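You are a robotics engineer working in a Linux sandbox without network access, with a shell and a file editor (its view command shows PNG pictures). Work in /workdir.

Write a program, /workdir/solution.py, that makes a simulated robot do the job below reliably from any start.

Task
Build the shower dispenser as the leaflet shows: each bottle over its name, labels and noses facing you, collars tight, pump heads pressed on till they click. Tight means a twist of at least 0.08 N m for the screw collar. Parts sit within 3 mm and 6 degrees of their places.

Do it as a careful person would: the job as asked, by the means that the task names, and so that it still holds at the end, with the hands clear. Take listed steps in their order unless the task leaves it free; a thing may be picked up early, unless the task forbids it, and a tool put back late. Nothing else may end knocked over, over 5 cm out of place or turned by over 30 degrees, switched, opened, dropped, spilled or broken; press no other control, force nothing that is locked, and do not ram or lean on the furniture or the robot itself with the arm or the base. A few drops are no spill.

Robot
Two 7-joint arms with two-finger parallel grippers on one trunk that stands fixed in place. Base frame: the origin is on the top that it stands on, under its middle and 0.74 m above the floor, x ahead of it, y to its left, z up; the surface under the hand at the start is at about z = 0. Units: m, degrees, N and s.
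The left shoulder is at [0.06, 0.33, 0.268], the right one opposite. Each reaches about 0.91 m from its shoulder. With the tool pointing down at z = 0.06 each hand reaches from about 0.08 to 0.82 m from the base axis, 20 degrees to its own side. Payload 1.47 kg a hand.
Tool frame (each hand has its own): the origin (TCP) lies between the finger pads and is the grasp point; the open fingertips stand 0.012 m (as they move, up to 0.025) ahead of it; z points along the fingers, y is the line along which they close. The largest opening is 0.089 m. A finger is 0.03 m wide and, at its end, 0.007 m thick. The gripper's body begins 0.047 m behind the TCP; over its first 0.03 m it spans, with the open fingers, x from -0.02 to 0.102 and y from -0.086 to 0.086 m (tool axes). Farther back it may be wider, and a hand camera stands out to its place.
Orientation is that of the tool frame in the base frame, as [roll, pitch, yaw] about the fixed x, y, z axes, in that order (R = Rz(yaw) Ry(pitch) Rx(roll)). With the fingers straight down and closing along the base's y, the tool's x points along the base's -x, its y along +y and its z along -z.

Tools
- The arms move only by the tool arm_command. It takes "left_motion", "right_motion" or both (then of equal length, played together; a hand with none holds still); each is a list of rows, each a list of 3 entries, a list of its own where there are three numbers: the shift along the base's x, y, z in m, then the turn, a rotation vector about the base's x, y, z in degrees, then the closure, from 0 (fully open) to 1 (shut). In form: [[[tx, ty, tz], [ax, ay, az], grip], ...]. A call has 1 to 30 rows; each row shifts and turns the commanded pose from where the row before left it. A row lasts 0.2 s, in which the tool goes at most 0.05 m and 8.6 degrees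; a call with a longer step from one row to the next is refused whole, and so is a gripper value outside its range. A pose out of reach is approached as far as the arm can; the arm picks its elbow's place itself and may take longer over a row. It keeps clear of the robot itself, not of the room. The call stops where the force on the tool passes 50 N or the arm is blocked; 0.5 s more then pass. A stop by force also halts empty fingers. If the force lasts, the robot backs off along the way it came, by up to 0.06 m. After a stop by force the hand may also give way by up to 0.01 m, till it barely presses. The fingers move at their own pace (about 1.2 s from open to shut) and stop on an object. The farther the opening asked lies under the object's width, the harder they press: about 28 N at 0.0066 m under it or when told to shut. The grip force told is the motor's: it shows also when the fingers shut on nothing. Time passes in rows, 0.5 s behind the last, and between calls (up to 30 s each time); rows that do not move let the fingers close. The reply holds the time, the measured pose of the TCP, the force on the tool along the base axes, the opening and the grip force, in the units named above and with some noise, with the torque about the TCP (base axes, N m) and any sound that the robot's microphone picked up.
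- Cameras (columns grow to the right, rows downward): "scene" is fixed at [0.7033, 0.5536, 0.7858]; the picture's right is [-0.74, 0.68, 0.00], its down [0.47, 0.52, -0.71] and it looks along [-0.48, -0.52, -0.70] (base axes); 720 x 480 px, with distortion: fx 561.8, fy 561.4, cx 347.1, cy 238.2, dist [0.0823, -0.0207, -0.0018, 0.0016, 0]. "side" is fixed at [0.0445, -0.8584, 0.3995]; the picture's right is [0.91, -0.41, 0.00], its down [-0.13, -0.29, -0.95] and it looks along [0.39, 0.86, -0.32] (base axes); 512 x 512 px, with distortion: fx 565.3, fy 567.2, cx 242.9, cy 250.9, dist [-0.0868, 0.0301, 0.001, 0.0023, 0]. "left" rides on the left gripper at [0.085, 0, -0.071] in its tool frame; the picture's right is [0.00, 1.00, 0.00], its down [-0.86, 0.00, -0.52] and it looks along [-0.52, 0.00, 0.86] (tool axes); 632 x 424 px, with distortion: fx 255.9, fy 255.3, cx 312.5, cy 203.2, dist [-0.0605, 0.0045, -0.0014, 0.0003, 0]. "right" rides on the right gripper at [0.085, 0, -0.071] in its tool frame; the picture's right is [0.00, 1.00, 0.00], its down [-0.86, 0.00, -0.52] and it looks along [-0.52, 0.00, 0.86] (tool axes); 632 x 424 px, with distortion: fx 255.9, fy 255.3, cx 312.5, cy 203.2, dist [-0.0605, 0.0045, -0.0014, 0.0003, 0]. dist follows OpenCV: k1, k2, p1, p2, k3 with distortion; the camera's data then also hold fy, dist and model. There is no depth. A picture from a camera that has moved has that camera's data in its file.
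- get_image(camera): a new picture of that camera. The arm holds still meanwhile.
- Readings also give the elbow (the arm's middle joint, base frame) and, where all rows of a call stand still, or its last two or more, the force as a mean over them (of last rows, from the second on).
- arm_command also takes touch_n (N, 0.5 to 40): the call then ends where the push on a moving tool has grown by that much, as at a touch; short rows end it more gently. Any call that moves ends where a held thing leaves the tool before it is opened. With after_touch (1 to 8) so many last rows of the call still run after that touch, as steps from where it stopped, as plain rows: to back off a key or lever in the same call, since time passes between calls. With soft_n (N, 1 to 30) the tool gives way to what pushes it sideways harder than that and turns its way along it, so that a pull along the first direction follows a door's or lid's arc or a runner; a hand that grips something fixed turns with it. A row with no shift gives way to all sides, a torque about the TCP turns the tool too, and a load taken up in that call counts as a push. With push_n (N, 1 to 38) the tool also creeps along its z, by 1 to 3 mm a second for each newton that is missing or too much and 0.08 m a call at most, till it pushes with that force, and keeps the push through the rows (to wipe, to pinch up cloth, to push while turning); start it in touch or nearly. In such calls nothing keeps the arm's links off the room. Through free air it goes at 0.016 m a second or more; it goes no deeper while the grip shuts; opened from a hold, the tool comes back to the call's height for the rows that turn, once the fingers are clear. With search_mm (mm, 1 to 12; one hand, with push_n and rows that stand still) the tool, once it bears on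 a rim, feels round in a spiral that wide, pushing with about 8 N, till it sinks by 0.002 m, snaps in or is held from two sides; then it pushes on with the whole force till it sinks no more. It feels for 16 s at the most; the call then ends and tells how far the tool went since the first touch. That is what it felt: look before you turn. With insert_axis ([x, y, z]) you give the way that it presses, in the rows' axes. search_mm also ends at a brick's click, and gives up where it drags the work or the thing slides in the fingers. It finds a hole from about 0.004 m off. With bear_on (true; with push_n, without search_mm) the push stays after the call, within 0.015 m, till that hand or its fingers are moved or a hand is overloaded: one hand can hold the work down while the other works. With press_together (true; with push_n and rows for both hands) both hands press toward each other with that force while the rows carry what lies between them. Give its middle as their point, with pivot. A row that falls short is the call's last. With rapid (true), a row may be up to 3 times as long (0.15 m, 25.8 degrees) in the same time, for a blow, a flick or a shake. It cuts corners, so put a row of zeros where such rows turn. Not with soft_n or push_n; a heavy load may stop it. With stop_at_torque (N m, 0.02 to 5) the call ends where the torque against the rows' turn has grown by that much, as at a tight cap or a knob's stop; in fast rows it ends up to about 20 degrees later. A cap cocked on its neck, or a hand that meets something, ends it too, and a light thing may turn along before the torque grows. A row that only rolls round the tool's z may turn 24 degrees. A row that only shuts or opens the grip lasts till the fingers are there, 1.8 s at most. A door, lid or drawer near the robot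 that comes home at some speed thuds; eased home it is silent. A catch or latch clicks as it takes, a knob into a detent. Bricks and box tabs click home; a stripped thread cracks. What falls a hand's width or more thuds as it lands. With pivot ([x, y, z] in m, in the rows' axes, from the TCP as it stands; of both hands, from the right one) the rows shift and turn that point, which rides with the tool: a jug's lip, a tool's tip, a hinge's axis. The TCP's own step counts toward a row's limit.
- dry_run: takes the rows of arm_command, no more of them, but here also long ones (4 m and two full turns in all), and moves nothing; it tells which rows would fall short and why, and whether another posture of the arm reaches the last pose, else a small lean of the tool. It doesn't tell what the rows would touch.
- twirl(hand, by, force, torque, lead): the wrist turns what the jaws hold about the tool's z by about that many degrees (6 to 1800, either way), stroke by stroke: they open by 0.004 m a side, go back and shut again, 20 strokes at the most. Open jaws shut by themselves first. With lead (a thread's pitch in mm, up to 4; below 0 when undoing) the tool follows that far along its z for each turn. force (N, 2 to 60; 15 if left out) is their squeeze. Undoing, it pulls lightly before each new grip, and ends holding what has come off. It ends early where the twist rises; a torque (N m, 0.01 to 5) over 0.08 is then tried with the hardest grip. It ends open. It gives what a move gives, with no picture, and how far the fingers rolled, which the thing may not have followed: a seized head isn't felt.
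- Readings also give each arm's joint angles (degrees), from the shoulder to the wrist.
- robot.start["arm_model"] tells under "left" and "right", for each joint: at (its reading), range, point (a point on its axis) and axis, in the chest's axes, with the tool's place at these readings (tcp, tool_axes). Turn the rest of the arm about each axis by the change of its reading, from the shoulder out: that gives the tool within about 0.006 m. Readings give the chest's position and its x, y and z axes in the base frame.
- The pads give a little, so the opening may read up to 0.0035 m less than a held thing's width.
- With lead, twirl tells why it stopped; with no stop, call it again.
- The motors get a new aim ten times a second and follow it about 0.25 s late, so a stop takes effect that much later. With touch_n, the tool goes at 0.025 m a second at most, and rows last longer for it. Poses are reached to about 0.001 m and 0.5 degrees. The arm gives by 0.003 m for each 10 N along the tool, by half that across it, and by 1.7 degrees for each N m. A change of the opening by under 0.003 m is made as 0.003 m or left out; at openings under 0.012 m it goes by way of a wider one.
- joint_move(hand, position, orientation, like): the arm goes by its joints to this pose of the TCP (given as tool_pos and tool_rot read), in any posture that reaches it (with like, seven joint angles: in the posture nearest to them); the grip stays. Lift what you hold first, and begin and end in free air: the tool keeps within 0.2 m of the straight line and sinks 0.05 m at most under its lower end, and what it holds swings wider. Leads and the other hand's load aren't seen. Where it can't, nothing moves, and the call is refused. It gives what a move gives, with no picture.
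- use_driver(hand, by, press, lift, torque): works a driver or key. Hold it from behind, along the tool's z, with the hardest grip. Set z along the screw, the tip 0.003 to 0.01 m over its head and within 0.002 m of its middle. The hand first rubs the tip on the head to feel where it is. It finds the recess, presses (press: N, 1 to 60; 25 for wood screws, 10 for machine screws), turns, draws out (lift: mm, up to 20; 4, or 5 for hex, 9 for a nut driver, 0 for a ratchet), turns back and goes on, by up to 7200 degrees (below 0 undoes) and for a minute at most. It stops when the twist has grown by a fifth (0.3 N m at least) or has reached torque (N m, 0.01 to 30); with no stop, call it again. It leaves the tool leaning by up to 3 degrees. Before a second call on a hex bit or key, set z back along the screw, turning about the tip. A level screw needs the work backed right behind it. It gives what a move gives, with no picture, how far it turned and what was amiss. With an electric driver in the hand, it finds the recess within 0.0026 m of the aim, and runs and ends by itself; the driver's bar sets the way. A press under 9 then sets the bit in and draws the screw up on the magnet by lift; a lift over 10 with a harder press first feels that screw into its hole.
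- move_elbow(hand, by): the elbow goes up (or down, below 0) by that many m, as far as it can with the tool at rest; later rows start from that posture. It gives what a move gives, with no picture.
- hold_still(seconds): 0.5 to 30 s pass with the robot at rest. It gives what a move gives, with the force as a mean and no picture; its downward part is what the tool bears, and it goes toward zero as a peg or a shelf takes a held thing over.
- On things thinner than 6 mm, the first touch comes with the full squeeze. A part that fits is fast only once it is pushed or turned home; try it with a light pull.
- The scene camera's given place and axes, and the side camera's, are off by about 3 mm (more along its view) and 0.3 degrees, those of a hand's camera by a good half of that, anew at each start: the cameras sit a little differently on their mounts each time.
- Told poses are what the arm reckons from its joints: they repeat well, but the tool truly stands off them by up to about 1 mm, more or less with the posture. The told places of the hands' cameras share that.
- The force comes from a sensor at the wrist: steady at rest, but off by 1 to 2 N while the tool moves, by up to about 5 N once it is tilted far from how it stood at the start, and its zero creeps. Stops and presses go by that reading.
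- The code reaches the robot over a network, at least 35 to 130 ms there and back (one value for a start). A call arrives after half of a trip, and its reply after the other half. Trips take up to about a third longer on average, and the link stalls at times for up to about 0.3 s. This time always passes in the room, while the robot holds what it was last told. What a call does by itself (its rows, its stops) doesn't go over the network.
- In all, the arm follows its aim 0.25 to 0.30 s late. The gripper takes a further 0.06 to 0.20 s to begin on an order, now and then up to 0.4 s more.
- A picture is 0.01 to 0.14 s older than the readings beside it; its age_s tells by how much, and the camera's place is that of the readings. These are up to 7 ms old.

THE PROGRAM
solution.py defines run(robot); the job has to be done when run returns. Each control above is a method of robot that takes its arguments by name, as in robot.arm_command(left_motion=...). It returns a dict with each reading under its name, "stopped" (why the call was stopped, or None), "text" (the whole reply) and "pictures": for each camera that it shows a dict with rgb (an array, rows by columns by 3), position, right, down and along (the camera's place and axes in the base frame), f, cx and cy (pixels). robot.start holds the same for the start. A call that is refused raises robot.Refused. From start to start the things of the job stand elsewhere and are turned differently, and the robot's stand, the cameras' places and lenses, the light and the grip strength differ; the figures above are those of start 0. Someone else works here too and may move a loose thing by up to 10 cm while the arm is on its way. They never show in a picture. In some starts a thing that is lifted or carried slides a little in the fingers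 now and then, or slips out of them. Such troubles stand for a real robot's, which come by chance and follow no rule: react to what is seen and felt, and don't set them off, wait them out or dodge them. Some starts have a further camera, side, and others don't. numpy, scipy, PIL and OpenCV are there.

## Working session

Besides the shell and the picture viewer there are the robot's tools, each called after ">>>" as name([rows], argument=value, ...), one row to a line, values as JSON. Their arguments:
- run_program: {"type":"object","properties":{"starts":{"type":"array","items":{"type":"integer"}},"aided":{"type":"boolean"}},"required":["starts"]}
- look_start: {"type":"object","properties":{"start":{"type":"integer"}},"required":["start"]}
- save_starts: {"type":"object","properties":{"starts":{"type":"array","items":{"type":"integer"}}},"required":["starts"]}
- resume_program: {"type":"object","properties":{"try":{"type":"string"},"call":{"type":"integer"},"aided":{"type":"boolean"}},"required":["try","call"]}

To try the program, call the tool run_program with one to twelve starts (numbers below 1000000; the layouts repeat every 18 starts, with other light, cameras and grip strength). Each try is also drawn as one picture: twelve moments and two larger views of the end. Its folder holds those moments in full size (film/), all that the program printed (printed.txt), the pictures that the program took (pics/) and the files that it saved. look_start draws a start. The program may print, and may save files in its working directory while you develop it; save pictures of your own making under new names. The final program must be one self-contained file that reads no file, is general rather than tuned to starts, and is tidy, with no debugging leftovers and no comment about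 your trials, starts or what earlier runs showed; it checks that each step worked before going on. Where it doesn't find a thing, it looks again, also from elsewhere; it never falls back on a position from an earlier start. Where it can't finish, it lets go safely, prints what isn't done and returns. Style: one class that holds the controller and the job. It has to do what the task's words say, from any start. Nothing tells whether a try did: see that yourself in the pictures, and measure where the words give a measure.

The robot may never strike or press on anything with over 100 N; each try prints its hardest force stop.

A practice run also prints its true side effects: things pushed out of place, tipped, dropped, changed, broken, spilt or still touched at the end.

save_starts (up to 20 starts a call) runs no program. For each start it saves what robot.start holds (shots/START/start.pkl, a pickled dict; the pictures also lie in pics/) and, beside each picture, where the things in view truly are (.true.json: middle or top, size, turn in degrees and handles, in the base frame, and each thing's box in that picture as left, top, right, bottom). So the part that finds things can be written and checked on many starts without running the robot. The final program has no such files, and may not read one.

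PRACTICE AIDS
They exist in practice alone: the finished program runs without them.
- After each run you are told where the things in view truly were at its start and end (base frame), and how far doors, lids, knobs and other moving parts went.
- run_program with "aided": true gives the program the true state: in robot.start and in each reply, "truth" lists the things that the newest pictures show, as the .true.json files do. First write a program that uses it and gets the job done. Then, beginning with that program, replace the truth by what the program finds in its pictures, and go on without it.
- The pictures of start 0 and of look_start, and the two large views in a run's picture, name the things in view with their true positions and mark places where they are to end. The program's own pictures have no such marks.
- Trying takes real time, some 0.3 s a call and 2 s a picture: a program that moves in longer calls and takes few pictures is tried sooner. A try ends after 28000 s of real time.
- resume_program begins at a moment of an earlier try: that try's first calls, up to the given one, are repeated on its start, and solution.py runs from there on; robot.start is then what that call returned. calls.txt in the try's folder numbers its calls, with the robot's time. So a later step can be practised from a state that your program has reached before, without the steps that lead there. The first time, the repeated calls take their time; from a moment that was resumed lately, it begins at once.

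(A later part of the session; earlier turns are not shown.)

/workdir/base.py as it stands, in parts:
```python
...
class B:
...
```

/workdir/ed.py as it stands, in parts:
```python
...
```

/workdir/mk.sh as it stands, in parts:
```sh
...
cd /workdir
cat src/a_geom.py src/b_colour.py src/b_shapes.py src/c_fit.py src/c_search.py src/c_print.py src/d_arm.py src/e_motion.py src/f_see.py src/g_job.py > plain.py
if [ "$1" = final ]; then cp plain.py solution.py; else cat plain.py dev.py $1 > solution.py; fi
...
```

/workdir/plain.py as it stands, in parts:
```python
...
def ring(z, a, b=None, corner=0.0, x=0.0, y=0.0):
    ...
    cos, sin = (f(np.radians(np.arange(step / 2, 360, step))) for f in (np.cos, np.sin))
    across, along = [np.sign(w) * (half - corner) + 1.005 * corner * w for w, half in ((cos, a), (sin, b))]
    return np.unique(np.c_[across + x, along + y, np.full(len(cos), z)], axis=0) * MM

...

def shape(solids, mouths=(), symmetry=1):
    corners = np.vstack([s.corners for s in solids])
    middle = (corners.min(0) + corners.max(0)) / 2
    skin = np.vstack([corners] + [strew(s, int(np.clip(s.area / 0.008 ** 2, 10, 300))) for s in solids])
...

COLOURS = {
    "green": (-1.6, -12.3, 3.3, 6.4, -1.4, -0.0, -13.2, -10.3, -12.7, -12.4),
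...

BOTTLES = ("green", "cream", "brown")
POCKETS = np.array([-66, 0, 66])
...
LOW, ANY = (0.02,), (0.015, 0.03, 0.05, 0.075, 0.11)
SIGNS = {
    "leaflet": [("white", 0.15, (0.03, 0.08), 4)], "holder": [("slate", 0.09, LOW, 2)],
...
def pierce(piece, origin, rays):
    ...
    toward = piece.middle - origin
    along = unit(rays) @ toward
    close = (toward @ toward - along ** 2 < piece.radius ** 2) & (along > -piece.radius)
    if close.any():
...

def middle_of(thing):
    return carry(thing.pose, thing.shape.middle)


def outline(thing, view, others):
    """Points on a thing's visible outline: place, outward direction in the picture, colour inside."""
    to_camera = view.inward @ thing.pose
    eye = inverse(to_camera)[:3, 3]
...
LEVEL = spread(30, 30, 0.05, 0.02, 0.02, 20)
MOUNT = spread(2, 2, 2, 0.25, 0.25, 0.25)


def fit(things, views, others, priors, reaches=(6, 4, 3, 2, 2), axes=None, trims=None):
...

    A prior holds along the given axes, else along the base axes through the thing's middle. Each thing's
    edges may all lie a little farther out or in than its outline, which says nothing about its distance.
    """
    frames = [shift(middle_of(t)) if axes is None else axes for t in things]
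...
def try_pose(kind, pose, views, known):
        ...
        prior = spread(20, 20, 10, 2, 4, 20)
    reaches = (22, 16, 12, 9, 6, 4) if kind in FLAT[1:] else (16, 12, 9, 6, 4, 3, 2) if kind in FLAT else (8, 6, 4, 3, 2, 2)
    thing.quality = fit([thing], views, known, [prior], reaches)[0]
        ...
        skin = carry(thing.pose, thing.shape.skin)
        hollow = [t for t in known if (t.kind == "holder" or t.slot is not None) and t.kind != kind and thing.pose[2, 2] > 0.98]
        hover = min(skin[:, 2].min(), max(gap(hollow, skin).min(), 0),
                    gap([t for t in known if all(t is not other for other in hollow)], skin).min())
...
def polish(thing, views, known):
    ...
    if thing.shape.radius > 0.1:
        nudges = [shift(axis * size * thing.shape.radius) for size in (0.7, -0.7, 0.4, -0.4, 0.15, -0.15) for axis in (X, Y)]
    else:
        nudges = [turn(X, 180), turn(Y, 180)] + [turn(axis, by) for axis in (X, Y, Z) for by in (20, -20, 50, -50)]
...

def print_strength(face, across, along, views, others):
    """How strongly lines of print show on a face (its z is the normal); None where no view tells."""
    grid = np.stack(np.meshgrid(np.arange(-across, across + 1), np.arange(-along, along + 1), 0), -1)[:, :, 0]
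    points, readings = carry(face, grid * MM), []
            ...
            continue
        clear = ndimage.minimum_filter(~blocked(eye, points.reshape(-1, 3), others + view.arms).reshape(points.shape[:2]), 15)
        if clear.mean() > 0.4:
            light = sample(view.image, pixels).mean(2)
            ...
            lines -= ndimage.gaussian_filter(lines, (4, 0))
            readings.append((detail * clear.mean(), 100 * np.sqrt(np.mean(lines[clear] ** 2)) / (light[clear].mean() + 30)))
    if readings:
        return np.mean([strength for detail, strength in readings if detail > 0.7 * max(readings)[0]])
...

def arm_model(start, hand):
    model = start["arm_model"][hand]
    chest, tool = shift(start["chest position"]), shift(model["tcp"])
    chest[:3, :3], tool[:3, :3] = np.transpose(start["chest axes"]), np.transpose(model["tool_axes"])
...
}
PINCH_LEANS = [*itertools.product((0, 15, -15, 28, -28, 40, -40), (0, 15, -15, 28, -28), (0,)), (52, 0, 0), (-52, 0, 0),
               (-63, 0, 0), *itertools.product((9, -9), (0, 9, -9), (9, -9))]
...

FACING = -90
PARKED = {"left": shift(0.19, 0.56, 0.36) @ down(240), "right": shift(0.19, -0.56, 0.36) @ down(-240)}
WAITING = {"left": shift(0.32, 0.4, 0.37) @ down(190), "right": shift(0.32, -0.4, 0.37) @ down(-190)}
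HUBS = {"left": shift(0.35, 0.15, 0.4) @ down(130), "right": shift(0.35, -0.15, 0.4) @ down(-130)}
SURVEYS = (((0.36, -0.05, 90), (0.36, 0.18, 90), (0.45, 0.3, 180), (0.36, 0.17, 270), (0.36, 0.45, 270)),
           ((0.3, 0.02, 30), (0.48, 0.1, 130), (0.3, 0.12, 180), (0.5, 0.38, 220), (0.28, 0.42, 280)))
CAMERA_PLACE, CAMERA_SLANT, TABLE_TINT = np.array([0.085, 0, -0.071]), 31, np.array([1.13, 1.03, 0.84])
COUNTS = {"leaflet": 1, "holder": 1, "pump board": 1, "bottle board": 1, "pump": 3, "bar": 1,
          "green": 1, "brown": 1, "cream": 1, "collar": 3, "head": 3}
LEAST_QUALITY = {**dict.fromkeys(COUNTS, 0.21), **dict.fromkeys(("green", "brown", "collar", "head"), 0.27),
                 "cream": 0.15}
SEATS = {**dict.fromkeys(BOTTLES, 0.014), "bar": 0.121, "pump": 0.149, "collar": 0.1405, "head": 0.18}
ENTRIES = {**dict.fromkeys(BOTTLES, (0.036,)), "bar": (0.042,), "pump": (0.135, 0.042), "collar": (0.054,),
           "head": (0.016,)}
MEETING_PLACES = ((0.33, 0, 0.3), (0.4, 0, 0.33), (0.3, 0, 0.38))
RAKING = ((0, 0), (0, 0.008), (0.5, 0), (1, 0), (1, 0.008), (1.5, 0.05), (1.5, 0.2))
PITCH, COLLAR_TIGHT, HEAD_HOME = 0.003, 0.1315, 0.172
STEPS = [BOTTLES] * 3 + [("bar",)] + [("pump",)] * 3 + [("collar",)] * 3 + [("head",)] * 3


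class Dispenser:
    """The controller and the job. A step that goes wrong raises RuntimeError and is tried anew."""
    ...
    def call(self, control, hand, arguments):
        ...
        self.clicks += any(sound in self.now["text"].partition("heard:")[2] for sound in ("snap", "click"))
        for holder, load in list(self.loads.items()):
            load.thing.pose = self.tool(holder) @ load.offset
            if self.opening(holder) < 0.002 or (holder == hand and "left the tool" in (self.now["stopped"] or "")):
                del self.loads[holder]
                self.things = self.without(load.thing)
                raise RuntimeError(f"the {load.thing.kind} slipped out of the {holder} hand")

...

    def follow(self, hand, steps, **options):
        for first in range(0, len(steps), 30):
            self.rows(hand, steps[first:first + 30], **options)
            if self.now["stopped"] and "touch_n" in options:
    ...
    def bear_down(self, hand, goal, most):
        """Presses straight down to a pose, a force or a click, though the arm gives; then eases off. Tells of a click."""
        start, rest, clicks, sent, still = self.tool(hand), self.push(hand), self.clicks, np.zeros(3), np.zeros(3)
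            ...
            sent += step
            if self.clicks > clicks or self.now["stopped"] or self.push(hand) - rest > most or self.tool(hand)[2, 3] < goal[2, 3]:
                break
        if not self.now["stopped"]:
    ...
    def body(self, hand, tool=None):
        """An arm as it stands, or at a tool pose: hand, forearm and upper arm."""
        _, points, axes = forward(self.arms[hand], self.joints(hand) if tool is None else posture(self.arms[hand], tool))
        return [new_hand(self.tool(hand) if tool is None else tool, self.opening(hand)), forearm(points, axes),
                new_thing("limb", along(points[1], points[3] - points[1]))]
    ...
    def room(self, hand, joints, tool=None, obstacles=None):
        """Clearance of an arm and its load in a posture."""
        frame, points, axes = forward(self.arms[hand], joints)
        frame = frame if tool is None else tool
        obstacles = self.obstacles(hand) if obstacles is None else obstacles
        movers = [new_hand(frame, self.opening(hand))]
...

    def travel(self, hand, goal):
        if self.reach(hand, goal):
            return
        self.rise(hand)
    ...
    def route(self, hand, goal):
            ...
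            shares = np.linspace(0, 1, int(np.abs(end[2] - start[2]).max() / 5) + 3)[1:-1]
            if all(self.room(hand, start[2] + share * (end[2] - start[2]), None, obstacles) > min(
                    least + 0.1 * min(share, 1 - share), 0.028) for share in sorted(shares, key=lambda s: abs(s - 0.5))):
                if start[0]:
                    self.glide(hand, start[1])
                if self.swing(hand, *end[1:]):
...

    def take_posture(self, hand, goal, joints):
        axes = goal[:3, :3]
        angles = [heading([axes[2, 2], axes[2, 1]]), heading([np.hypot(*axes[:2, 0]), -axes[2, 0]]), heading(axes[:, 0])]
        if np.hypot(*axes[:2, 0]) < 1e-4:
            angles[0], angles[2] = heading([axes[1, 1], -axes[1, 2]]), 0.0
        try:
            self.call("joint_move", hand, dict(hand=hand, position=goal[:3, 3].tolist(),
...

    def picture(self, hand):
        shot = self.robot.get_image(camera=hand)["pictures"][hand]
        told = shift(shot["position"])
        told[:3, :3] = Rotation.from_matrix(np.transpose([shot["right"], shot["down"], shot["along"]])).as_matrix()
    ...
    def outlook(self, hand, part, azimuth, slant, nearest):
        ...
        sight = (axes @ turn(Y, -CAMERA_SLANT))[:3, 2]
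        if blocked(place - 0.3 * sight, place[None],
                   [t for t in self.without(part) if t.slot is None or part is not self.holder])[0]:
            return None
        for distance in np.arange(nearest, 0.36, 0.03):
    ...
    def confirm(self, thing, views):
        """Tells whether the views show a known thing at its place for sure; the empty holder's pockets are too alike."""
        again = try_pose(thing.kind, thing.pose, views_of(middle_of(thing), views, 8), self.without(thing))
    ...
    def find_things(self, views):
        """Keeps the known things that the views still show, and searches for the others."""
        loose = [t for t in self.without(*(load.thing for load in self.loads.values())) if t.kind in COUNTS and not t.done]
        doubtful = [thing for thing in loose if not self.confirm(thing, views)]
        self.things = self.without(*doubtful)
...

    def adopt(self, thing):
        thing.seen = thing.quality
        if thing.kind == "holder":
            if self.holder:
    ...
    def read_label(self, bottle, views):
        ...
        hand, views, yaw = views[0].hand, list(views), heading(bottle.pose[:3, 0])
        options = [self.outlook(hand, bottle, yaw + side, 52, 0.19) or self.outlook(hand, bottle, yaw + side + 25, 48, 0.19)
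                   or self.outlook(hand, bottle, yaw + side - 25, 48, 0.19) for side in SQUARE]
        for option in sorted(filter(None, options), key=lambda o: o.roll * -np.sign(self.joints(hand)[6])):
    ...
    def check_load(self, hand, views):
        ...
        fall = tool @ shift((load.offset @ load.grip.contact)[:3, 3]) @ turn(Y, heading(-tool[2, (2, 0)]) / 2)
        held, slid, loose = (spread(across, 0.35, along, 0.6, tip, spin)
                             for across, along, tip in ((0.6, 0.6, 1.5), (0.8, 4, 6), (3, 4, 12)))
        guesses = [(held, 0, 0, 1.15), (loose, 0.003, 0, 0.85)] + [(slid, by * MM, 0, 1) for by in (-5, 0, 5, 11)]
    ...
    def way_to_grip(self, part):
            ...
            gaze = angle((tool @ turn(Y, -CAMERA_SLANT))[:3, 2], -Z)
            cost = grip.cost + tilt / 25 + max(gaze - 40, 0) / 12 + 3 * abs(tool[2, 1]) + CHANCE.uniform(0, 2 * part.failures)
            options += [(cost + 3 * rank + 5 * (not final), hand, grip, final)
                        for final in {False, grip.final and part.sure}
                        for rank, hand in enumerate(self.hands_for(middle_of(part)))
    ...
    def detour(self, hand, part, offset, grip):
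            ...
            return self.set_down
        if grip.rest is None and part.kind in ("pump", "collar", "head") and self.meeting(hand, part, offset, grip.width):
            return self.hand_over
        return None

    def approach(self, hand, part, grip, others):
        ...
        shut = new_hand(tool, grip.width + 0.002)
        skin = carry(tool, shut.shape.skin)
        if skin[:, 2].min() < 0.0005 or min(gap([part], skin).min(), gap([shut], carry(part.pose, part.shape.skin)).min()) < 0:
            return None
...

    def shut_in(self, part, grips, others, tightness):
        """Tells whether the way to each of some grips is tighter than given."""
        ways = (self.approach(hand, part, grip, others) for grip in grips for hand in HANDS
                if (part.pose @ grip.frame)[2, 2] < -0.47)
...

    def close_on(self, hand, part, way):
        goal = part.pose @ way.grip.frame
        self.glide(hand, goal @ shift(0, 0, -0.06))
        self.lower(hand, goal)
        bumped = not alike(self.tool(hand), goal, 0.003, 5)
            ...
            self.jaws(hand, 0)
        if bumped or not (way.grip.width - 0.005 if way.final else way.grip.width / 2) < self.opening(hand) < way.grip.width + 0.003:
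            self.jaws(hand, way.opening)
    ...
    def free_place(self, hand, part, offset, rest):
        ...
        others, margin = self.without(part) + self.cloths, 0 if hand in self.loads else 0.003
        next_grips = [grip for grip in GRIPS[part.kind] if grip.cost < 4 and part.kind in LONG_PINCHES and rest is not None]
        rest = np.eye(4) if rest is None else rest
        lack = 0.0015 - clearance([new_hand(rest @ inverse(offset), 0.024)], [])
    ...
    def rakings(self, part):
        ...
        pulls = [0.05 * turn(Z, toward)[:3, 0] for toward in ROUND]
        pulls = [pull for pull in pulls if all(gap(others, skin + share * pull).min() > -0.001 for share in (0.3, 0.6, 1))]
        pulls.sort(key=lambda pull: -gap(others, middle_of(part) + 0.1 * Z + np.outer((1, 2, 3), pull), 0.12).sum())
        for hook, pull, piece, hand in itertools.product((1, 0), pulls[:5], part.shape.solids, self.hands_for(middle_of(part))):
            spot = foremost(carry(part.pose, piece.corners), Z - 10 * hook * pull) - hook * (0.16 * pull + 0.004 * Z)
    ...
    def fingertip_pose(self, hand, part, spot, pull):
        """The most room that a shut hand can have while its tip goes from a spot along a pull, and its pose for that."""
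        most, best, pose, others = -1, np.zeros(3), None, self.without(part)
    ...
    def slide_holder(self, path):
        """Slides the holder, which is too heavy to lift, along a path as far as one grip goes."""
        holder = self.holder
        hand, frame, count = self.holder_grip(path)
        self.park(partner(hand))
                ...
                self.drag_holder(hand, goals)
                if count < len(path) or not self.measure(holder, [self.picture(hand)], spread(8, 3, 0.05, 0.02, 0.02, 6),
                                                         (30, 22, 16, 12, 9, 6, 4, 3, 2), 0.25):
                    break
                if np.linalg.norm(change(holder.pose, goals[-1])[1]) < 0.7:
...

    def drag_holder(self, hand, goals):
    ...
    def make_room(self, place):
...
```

```bash
cd /workdir && cat > ta.py <<'EOF'
from ed import *
# a_geom
sub('a_geom','''    across, along = [np.sign(w) * (half - corner) + 1.005 * corner * w for w, half in ((cos, a), (sin, b))]
    return np.unique(np.c_[across + x, along + y,''','''    xs, ys = [np.sign(w) * (half - corner) + 1.005 * corner * w for w, half in ((cos, a), (sin, b))]
    return np.unique(np.c_[xs + x, ys + y,''')
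sub('a_geom','''def shape(solids, mouths=(), symmetry=1):
''','''def shape(solids, mouths=(), symmetry=1):
    """A thing's form; its symmetry is how many turns about z leave it alike, 0 for a round thing."""
''')
sub('b_colour','COLOURS = {','# Weights of a quadratic classifier over two hues and the brightness of a pixel.\nCOLOURS = {')
# b_shapes
sub('b_shapes','''    along = unit(rays) @ toward
    close = (toward @ toward - along ** 2 < piece.radius ** 2) & (along > -piece.radius)''','''    ahead = unit(rays) @ toward
    close = (toward @ toward - ahead ** 2 < piece.radius ** 2) & (ahead > -piece.radius)''')
sub('b_shapes','BOTTLES = ("green"','# The bottles in the order of their names on the holder, and their pockets\' places in millimetres.\nBOTTLES = ("green"')
sub('b_shapes','SIGNS = {','# Patches that give a thing away: colour, width, heights over the table, and how many are followed up.\nSIGNS = {')
sub('b_shapes','''def middle_of(thing):
    return carry(thing.pose, thing.shape.middle)
''','''def middle_of(thing):
    return carry(thing.pose, thing.shape.middle)


def skin_of(thing):
    return carry(thing.pose, thing.shape.skin)
''')
import re,glob
for f in glob.glob('/workdir/src/*.py'):
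    s=open(f).read()
    s=re.sub(r'(?<!return )carry\((\w+)\.pose, \1\.shape\.skin\)',r'skin_of(\1)',s)
    s=s.replace('(16, 12, 9, 6, 4, 3, 2)','WIDE')
    open(f,'w').write(s)
sub('c_fit','''MOUNT = spread(2, 2, 2, 0.25, 0.25, 0.25)
''','''MOUNT = spread(2, 2, 2, 0.25, 0.25, 0.25)
WIDE = (16, 12, 9, 6, 4, 3, 2)
''')
sub('c_fit','''    A prior holds along the given axes, else along the base axes through the thing's middle. Each thing's
    edges may all lie a little farther out or in than its outline, which says nothing about its distance.
''','''    A prior holds along the given axes, else along the base axes through the thing's middle. The reaches tell
    within how many pixels each round looks for edges. A thing's edges may all lie a little farther out or in
    than its outline, which says nothing about its distance. Returns how well each thing fits.
''')
# c_print
sub('c_print','def print_strength(face, across, along, views, others):','def print_strength(face, half_width, half_height, views, others):')
sub('c_print','''    grid = np.stack(np.meshgrid(np.arange(-across, across + 1), np.arange(-along, along + 1), 0), -1)[:, :, 0]''',
 '''    grid = np.stack(np.meshgrid(*(np.arange(-half, half + 1) for half in (half_width, half_height)), 0), -1)[:, :, 0]''')
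sub('c_print','''        clear = ndimage.minimum_filter(~blocked(eye, points.reshape(-1, 3), others + view.arms).reshape(points.shape[:2]), 15)
''','''        hidden = blocked(eye, points.reshape(-1, 3), others + view.arms).reshape(points.shape[:2])
        clear = ndimage.minimum_filter(~hidden, 15)
''')
sub('c_print','''            readings.append((detail * clear.mean(), 100 * np.sqrt(np.mean(lines[clear] ** 2)) / (light[clear].mean() + 30)))
''','''            strength = 100 * np.sqrt(np.mean(lines[clear] ** 2)) / (light[clear].mean() + 30)
            readings.append((detail * clear.mean(), strength))
''')
# c_search
sub('c_search','''        hollow = [t for t in known if (t.kind == "holder" or t.slot is not None) and t.kind != kind and thing.pose[2, 2] > 0.98]
''','''        standing = thing.pose[2, 2] > 0.98
        hollow = [t for t in known if standing and (t.kind == "holder" or t.slot is not None) and t.kind != kind]
''')
sub('c_search','''thing.shape.radius) for size in (0.7, -0.7, 0.4, -0.4, 0.15, -0.15) for axis''','''thing.shape.radius)
                  for size in (0.7, -0.7, 0.4, -0.4, 0.15, -0.15) for axis''')
# d_arm
sub('d_arm','''def arm_model(start, hand):
''','''def arm_model(start, hand):
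    """An arm's joints and tool in the base frame."""
''')
sub('d_arm','PINCH_LEANS = [','# Pitch, roll and sideways shift of the rough grips on a small part.\nPINCH_LEANS = [')
# e_motion
between('e_motion','FACING = -90','PITCH, COLLAR_TIGHT','''FACING = -90
# Tool poses out of the way, empty and loaded, and one from which there is a free way to most others.
PARKED = {"left": shift(0.19, 0.56, 0.36) @ down(240), "right": shift(0.19, -0.56, 0.36) @ down(-240)}
WAITING = {"left": shift(0.32, 0.4, 0.37) @ down(190), "right": shift(0.32, -0.4, 0.37) @ down(-190)}
HUBS = {"left": shift(0.35, 0.15, 0.4) @ down(130), "right": shift(0.35, -0.15, 0.4) @ down(-130)}
# Two rounds of looks over the table, taken in turn: x, y and yaw of the left hand, mirrored for the right.
SURVEYS = (((0.36, -0.05, 90), (0.36, 0.18, 90), (0.45, 0.3, 180), (0.36, 0.17, 270), (0.36, 0.45, 270)),
           ((0.3, 0.02, 30), (0.48, 0.1, 130), (0.3, 0.12, 180), (0.5, 0.38, 220), (0.28, 0.42, 280)))
CAMERA_PLACE, CAMERA_SLANT, TABLE_TINT = np.array([0.085, 0, -0.071]), 31, np.array([1.13, 1.03, 0.84])
COUNTS = {"leaflet": 1, "holder": 1, "pump board": 1, "bottle board": 1, "pump": 3, "bar": 1,
          "green": 1, "brown": 1, "cream": 1, "collar": 3, "head": 3}
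LEAST_QUALITY = {**dict.fromkeys(COUNTS, 0.21), **dict.fromkeys(("green", "brown", "collar", "head"), 0.27),
                 "cream": 0.15}
# The height at which a part first comes to rest, and the heights over that from which it is aimed.
SEATS = {**dict.fromkeys(BOTTLES, 0.014), "bar": 0.121, "pump": 0.149, "collar": 0.1405, "head": 0.18}
ENTRIES = {**dict.fromkeys(BOTTLES, (0.036,)), "bar": (0.042,), "pump": (0.135, 0.042), "collar": (0.054,),
           "head": (0.016,)}
MEETING_PLACES = ((0.33, 0, 0.3), (0.4, 0, 0.33), (0.3, 0, 0.38))
# The way of a raking fingertip: share of the pull, and height.
RAKING = ((0, 0), (0, 0.008), (0.5, 0), (1, 0), (1, 0.008), (1.5, 0.05), (1.5, 0.2))
''')
sub('e_motion','''"""Presses straight down to a pose, a force or a click, though the arm gives; then eases off. Tells of a click."""''','''"""Presses straight down to a pose, a force or a click, and eases off; tells whether there was a click."""''')
sub('e_motion','''            if self.clicks > clicks or self.now["stopped"] or self.push(hand) - rest > most or self.tool(hand)[2, 3] < goal[2, 3]:
''','''            there, hard = self.tool(hand)[2, 3] < goal[2, 3], self.push(hand) - rest > most
            if there or hard or self.clicks > clicks or self.now["stopped"]:
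''')
sub('e_motion','''        _, points, axes = forward(self.arms[hand], self.joints(hand) if tool is None else posture(self.arms[hand], tool))
''','''        arm = self.arms[hand]
        _, points, axes = forward(arm, self.joints(hand) if tool is None else posture(arm, tool))
''')
sub('e_motion','''        frame, points, axes = forward(self.arms[hand], joints)
        frame = frame if tool is None else tool
''','''        frame = forward(self.arms[hand], joints)[0] if tool is None else tool
''')
sub('e_motion','''            if all(self.room(hand, start[2] + share * (end[2] - start[2]), None, obstacles) > min(
                    least + 0.1 * min(share, 1 - share), 0.028) for share in sorted(shares, key=lambda s: abs(s - 0.5))):
''','''            if all(self.room(hand, start[2] + share * (end[2] - start[2]), None, obstacles)
                   > min(least + 0.1 * min(share, 1 - share), 0.028)
                   for share in sorted(shares, key=lambda s: abs(s - 0.5))):
''')
sub('e_motion','''    def take_posture(self, hand, goal, joints):
        axes = goal[:3, :3]
        angles = [heading([axes[2, 2], axes[2, 1]]), heading([np.hypot(*axes[:2, 0]), -axes[2, 0]]), heading(axes[:, 0])]
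        if np.hypot(*axes[:2, 0]) < 1e-4:
''','''    def take_posture(self, hand, goal, joints):
        """Moves by the joints to a pose; tells whether the robot would."""
        axes, level = goal[:3, :3], np.hypot(*goal[:2, 0])
        angles = [heading([axes[2, 2], axes[2, 1]]), heading([level, -axes[2, 0]]), heading(axes[:, 0])]
        if level < 1e-4:
''')
sub('e_motion','''    def follow(self, hand, steps, **options):
''','''    def follow(self, hand, steps, **options):
        """Makes any number of small steps; with touch_n, tells whether a touch ended them."""
''')
sub('e_motion','''    def travel(self, hand, goal):
''','''    def travel(self, hand, goal):
        """Takes the tool to a pose, first up and out from the robot if there is no other way."""
''')
sub('e_motion','''        for holder, load in list(self.loads.items()):
            load.thing.pose = self.tool(holder) @ load.offset
            if self.opening(holder) < 0.002 or (holder == hand and "left the tool" in (self.now["stopped"] or "")):
                del self.loads[holder]
                self.things = self.without(load.thing)
                raise RuntimeError(f"the {load.thing.kind} slipped out of the {holder} hand")''','''        for bearer, load in list(self.loads.items()):
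            load.thing.pose = self.tool(bearer) @ load.offset
            if self.opening(bearer) < 0.002 or (bearer == hand and "left the tool" in (self.now["stopped"] or "")):
                del self.loads[bearer]
                self.things = self.without(load.thing)
                raise RuntimeError(f"the {load.thing.kind} slipped out of the {bearer} hand")''')
# f_see
sub('f_see','''        if blocked(place - 0.3 * sight, place[None],
                   [t for t in self.without(part) if t.slot is None or part is not self.holder])[0]:
''','''        screens = [thing for thing in self.without(part) if thing.slot is None or part is not self.holder]
        if blocked(place - 0.3 * sight, place[None], screens)[0]:
''')
sub('f_see','''"""Tells whether the views show a known thing at its place for sure; the empty holder's pockets are too alike."""''','''"""Tells whether the views surely show a known thing at its place; the empty holder's pockets are too alike."""''')
sub('f_see','''        loose = [t for t in self.without(*(load.thing for load in self.loads.values())) if t.kind in COUNTS and not t.done]
''','''        held = [load.thing for load in self.loads.values()]
        loose = [thing for thing in self.without(*held) if thing.kind in COUNTS and not thing.done]
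''')
sub('f_see','''yaw + side, 52, 0.19) or self.outlook''','''yaw + side, 52, 0.19)
                   or self.outlook''')
sub('f_see','''        held, slid, loose = (spread(across, 0.35, along, 0.6, tip, spin)
                             for across, along, tip in''','''        held, slid, loose = (spread(across, 0.35, downward, 0.6, tip, spin)
                             for across, downward, tip in''')
sub('f_see','''    def picture(self, hand):
''','''    def picture(self, hand):
        """A view from a hand's camera."""
''')
sub('f_see','''    def adopt(self, thing):
''','''    def adopt(self, thing):
        """Notes a found thing; a holder that is found again keeps its front and its parts."""
''')
# g_job
sub('g_job','''            cost = grip.cost + tilt / 25 + max(gaze - 40, 0) / 12 + 3 * abs(tool[2, 1]) + CHANCE.uniform(0, 2 * part.failures)
''','''            cost = grip.cost + tilt / 25 + max(gaze - 40, 0) / 12 + 3 * abs(tool[2, 1])
            cost += CHANCE.uniform(0, 2 * part.failures)
''')
sub('g_job','''        if grip.rest is None and part.kind in ("pump", "collar", "head") and self.meeting(hand, part, offset, grip.width):
            return self.hand_over
        return None
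''','''        small = part.kind in ("pump", "collar", "head")
        if small and grip.rest is None and self.meeting(hand, part, offset, grip.width):
            return self.hand_over
        return None
''')
sub('g_job','''        skin = carry(tool, shut.shape.skin)
''','''        skin = skin_of(shut)
''')
sub('g_job','''    def shut_in(self, part, grips, others, tightness):
        """Tells whether the way to each of some grips is tighter than given."""
        ways = (self.approach(hand, part, grip, others) for grip in grips for''','''    def shut_in(self, part, choice, others, tightness):
        """Tells whether the way to each of a choice of grips is tighter than given."""
        ways = (self.approach(hand, part, grip, others) for grip in choice for''')
sub('g_job','''    def close_on(self, hand, part, way):
        goal = part.pose @ way.grip.frame
''','''    def close_on(self, hand, part, way):
        """Brings the fingers round a part and shuts them on it."""
        goal, width = part.pose @ way.grip.frame, way.grip.width
''')
sub('g_job','(way.grip.width - 0.005 if way.final else way.grip.width / 2) < self.opening(hand) < way.grip.width + 0.003','(width - 0.005 if way.final else width / 2) < self.opening(hand) < width + 0.003')
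sub('g_job','''        next_grips = [grip for grip in GRIPS[part.kind] if grip.cost < 4 and part.kind in LONG_PINCHES and rest is not None]
''','''        lengthwise = part.kind in LONG_PINCHES and rest is not None
        next_grips = [grip for grip in GRIPS[part.kind] if lengthwise and grip.cost < 4]
''')
sub('g_job','''        others, skin = self.without(part), skin_of(part) + 0.002 * Z
''','''        others, skin, hands = self.without(part), skin_of(part) + 0.002 * Z, self.hands_for(middle_of(part))
''')
sub('g_job','''[pull for pull in pulls if all(gap''','''[pull for pull in pulls
                 if all(gap''')
sub('g_job','part.shape.solids, self.hands_for(middle_of(part))):','part.shape.solids, hands):')
sub('g_job','"""The most room that a shut hand can have while its tip goes from a spot along a pull, and its pose for that."""','"""The most room that a shut hand can have while its tip goes from a spot along a pull, and its pose."""')
sub('g_job','''                if count < len(path) or not self.measure(holder, [self.picture(hand)], spread(8, 3, 0.05, 0.02, 0.02, 6),
                                                         (30, 22, 16, 12, 9, 6, 4, 3, 2), 0.25):
''','''                if count < len(path) or not self.measure(holder, [self.picture(hand)], lag, (30, 22, *WIDE), 0.25):
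''')
sub('g_job','''        holder = self.holder
        hand, frame, count''','''        holder, lag = self.holder, spread(8, 3, 0.05, 0.02, 0.02, 6)
        hand, frame, count''')
sub('g_job','''    def drag_holder(self, hand, goals):
''','''    def drag_holder(self, hand, goals):
        """Takes the gripped holder through some poses."""
''')
sub('g_job','''        filled = [new_thing("holder", place), new_thing("bar", place @ shift(0, 0, SEATS["bar"]))] + [
            new_thing(kind, place @ shift(x, 0, SEATS[kind])) for x in POCKETS * MM for kind in ("green", "collar", "head")]
''','''        filled = [new_thing("holder", place), new_thing("bar", place @ shift(0, 0, SEATS["bar"]))]
        filled += [new_thing(kind, place @ shift(x, 0, SEATS[kind]))
                   for x, bottle in zip(POCKETS * MM, BOTTLES) for kind in (bottle, "collar", "head")]
''')
sub('g_job','''self.things) > least for rise, least in ((0, 0.004), (0.08, 0.02))):''','''self.things) > least
                   for rise, least in ((0, 0.004), (0.08, 0.02))):''')
sub('g_job','''            self.call("twirl", hand, dict(hand=hand, by=float(by), force=15, torque=0.15, lead=float(np.sign(by) * PITCH / MM)))
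''','''            lead = float(np.sign(by) * PITCH / MM)
            self.call("twirl", hand, dict(hand=hand, by=float(by), force=15, torque=0.15, lead=lead))
''')
sub('g_job','''            goal = max((head.pose @ shift(0, 0, 0.01 + fingertip(0.024)) @ down(yaw) for yaw in (90, 270)), key=lambda pose: (
                self.stance(hand, pose, 0.04, [self.mast]) > 0.004, pose[:3, 0] @ self.tool(hand)[:3, 0]))
''','''            poses = [head.pose @ shift(0, 0, 0.01 + fingertip(0.024)) @ down(yaw) for yaw in (90, 270)]
            goal = max(poses, key=lambda pose: (self.stance(hand, pose, 0.04, [self.mast]) > 0.004,
                                                pose[:3, 0] @ self.tool(hand)[:3, 0]))
''')
EOF
python ta.py; sh mk.sh x8.py; awk 'length>120 {print FILENAME":"FNR":"$0}' src/*.py; grep -n "WIDE" plain.py; timeout 570 sh m.sh | grep -v '^  ' | cut -c1-200
```

```text
2104 plain.py
429:WIDE = (16, 12, 9, 6, 4, 3, 2)
695:    reaches = (22, 16, 12, 9, 6, 4) if kind in FLAT[1:] else WIDE if kind in FLAT else (8, 6, 4, 3, 2, 2)
1411:            self.check(holder, some, LEVEL, WIDE, 0.26)
1848:                if count < len(path) or not self.measure(holder, [self.picture(hand)], lag, (30, 22, *WIDE), 0.25):
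22  Hr3/3 grL0 brL0 crL7*s crL0 baL2 puR1 puR0 puR0 coR5[6s] coR3[3s] coR1 heR1 heR2 heR18*[8s]P heR5* bad 22 sim 1565 cpu 90
23  ? Hr18/18 ? grL0 crL0 brL0 baL3 puR1 puR0 puR0 coR3[3s] coR2 coR4[3s] heR1 heR1 heR21*[3s]P heR7*[3s] bad 0 sim 1546 cpu 168
28  Hr7/7 crL0 grL18*P grR10*s grL0 brL8*s brR0 baL1 puR0 puR0 puR1 coR2 coR2 coR7*[5s]s coR0 heR2 heR1 heR2 bad 0 sim 1678 cpu 89
29  Hl5/5 brL2 crL1 grL10*s grL0 baL3 puR0 puR0 puR0 coR3[3s] coR3 coR4 heR1 heR2 heR2 bad 0 sim 1477 cpu 64
33  ? Hl6/6 ? brL0 grL0 crL0 baL3 puR1 puR1 puR0 coR3[3s] coR2 coR3 heR20*[10s]P heR0 heR1 heR2 bad 0 sim 1523 cpu 119
24  ? Hr14/14 ? grL0 crL0 brL9*s brL0 baL1 puR1 puR0 puR0 coR2 coR2 coR4 heR1 heR1 heR22*P heR6* bad 0 sim 1612 cpu 95
30  Hr25/25 brL0 grL0 crL0 baL1 puR1 puR1 puR1 coR1 coR2 coR3 heR3 heR3 heR5* bad 0 sim 1488 cpu 96
31  Hl16/16 grL0 crL0 brL0 baL1 puR1 puR0 puR0 coR3[3s] coR2 coR1 heR2 heR1 heR6* bad 0 sim 1451 cpu 66
32  Hr19/19 crL0 grL6*s grL0 brL8*s brR0 baL1 puR0 puR0 puR0 coR4[4s] coR2 coR3[3s] heR1 heR1 heR1 bad 0 sim 1557 cpu 104
35  Hr8/8 crL0 brL0 grL0 baL1 puR1 puR0 puR1 coR2[3s] coR2 coR2 heR2 heR1 heR5* bad 0 sim 1470 cpu 94
```

```bash
cd /workdir && sed -i 's/except RuntimeError as trouble:/except (RuntimeError, self.robot.Refused) as trouble:/' src/g_job.py && grep -n "Refused" src/*.py mock.py && sh mk.sh x8.py; df -h /workdir | tail -1; du -sh runs
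```

```text
src/e_motion.py:247:        except self.robot.Refused:
src/g_job.py:595:            except (RuntimeError, self.robot.Refused) as trouble:
src/g_job.py:608:            except (RuntimeError, self.robot.Refused) as trouble:
mock.py:4:    class Refused(Exception): pass
2104 plain.py
/dev/vda        252G   16G   66G  20% /
15G	runs
```

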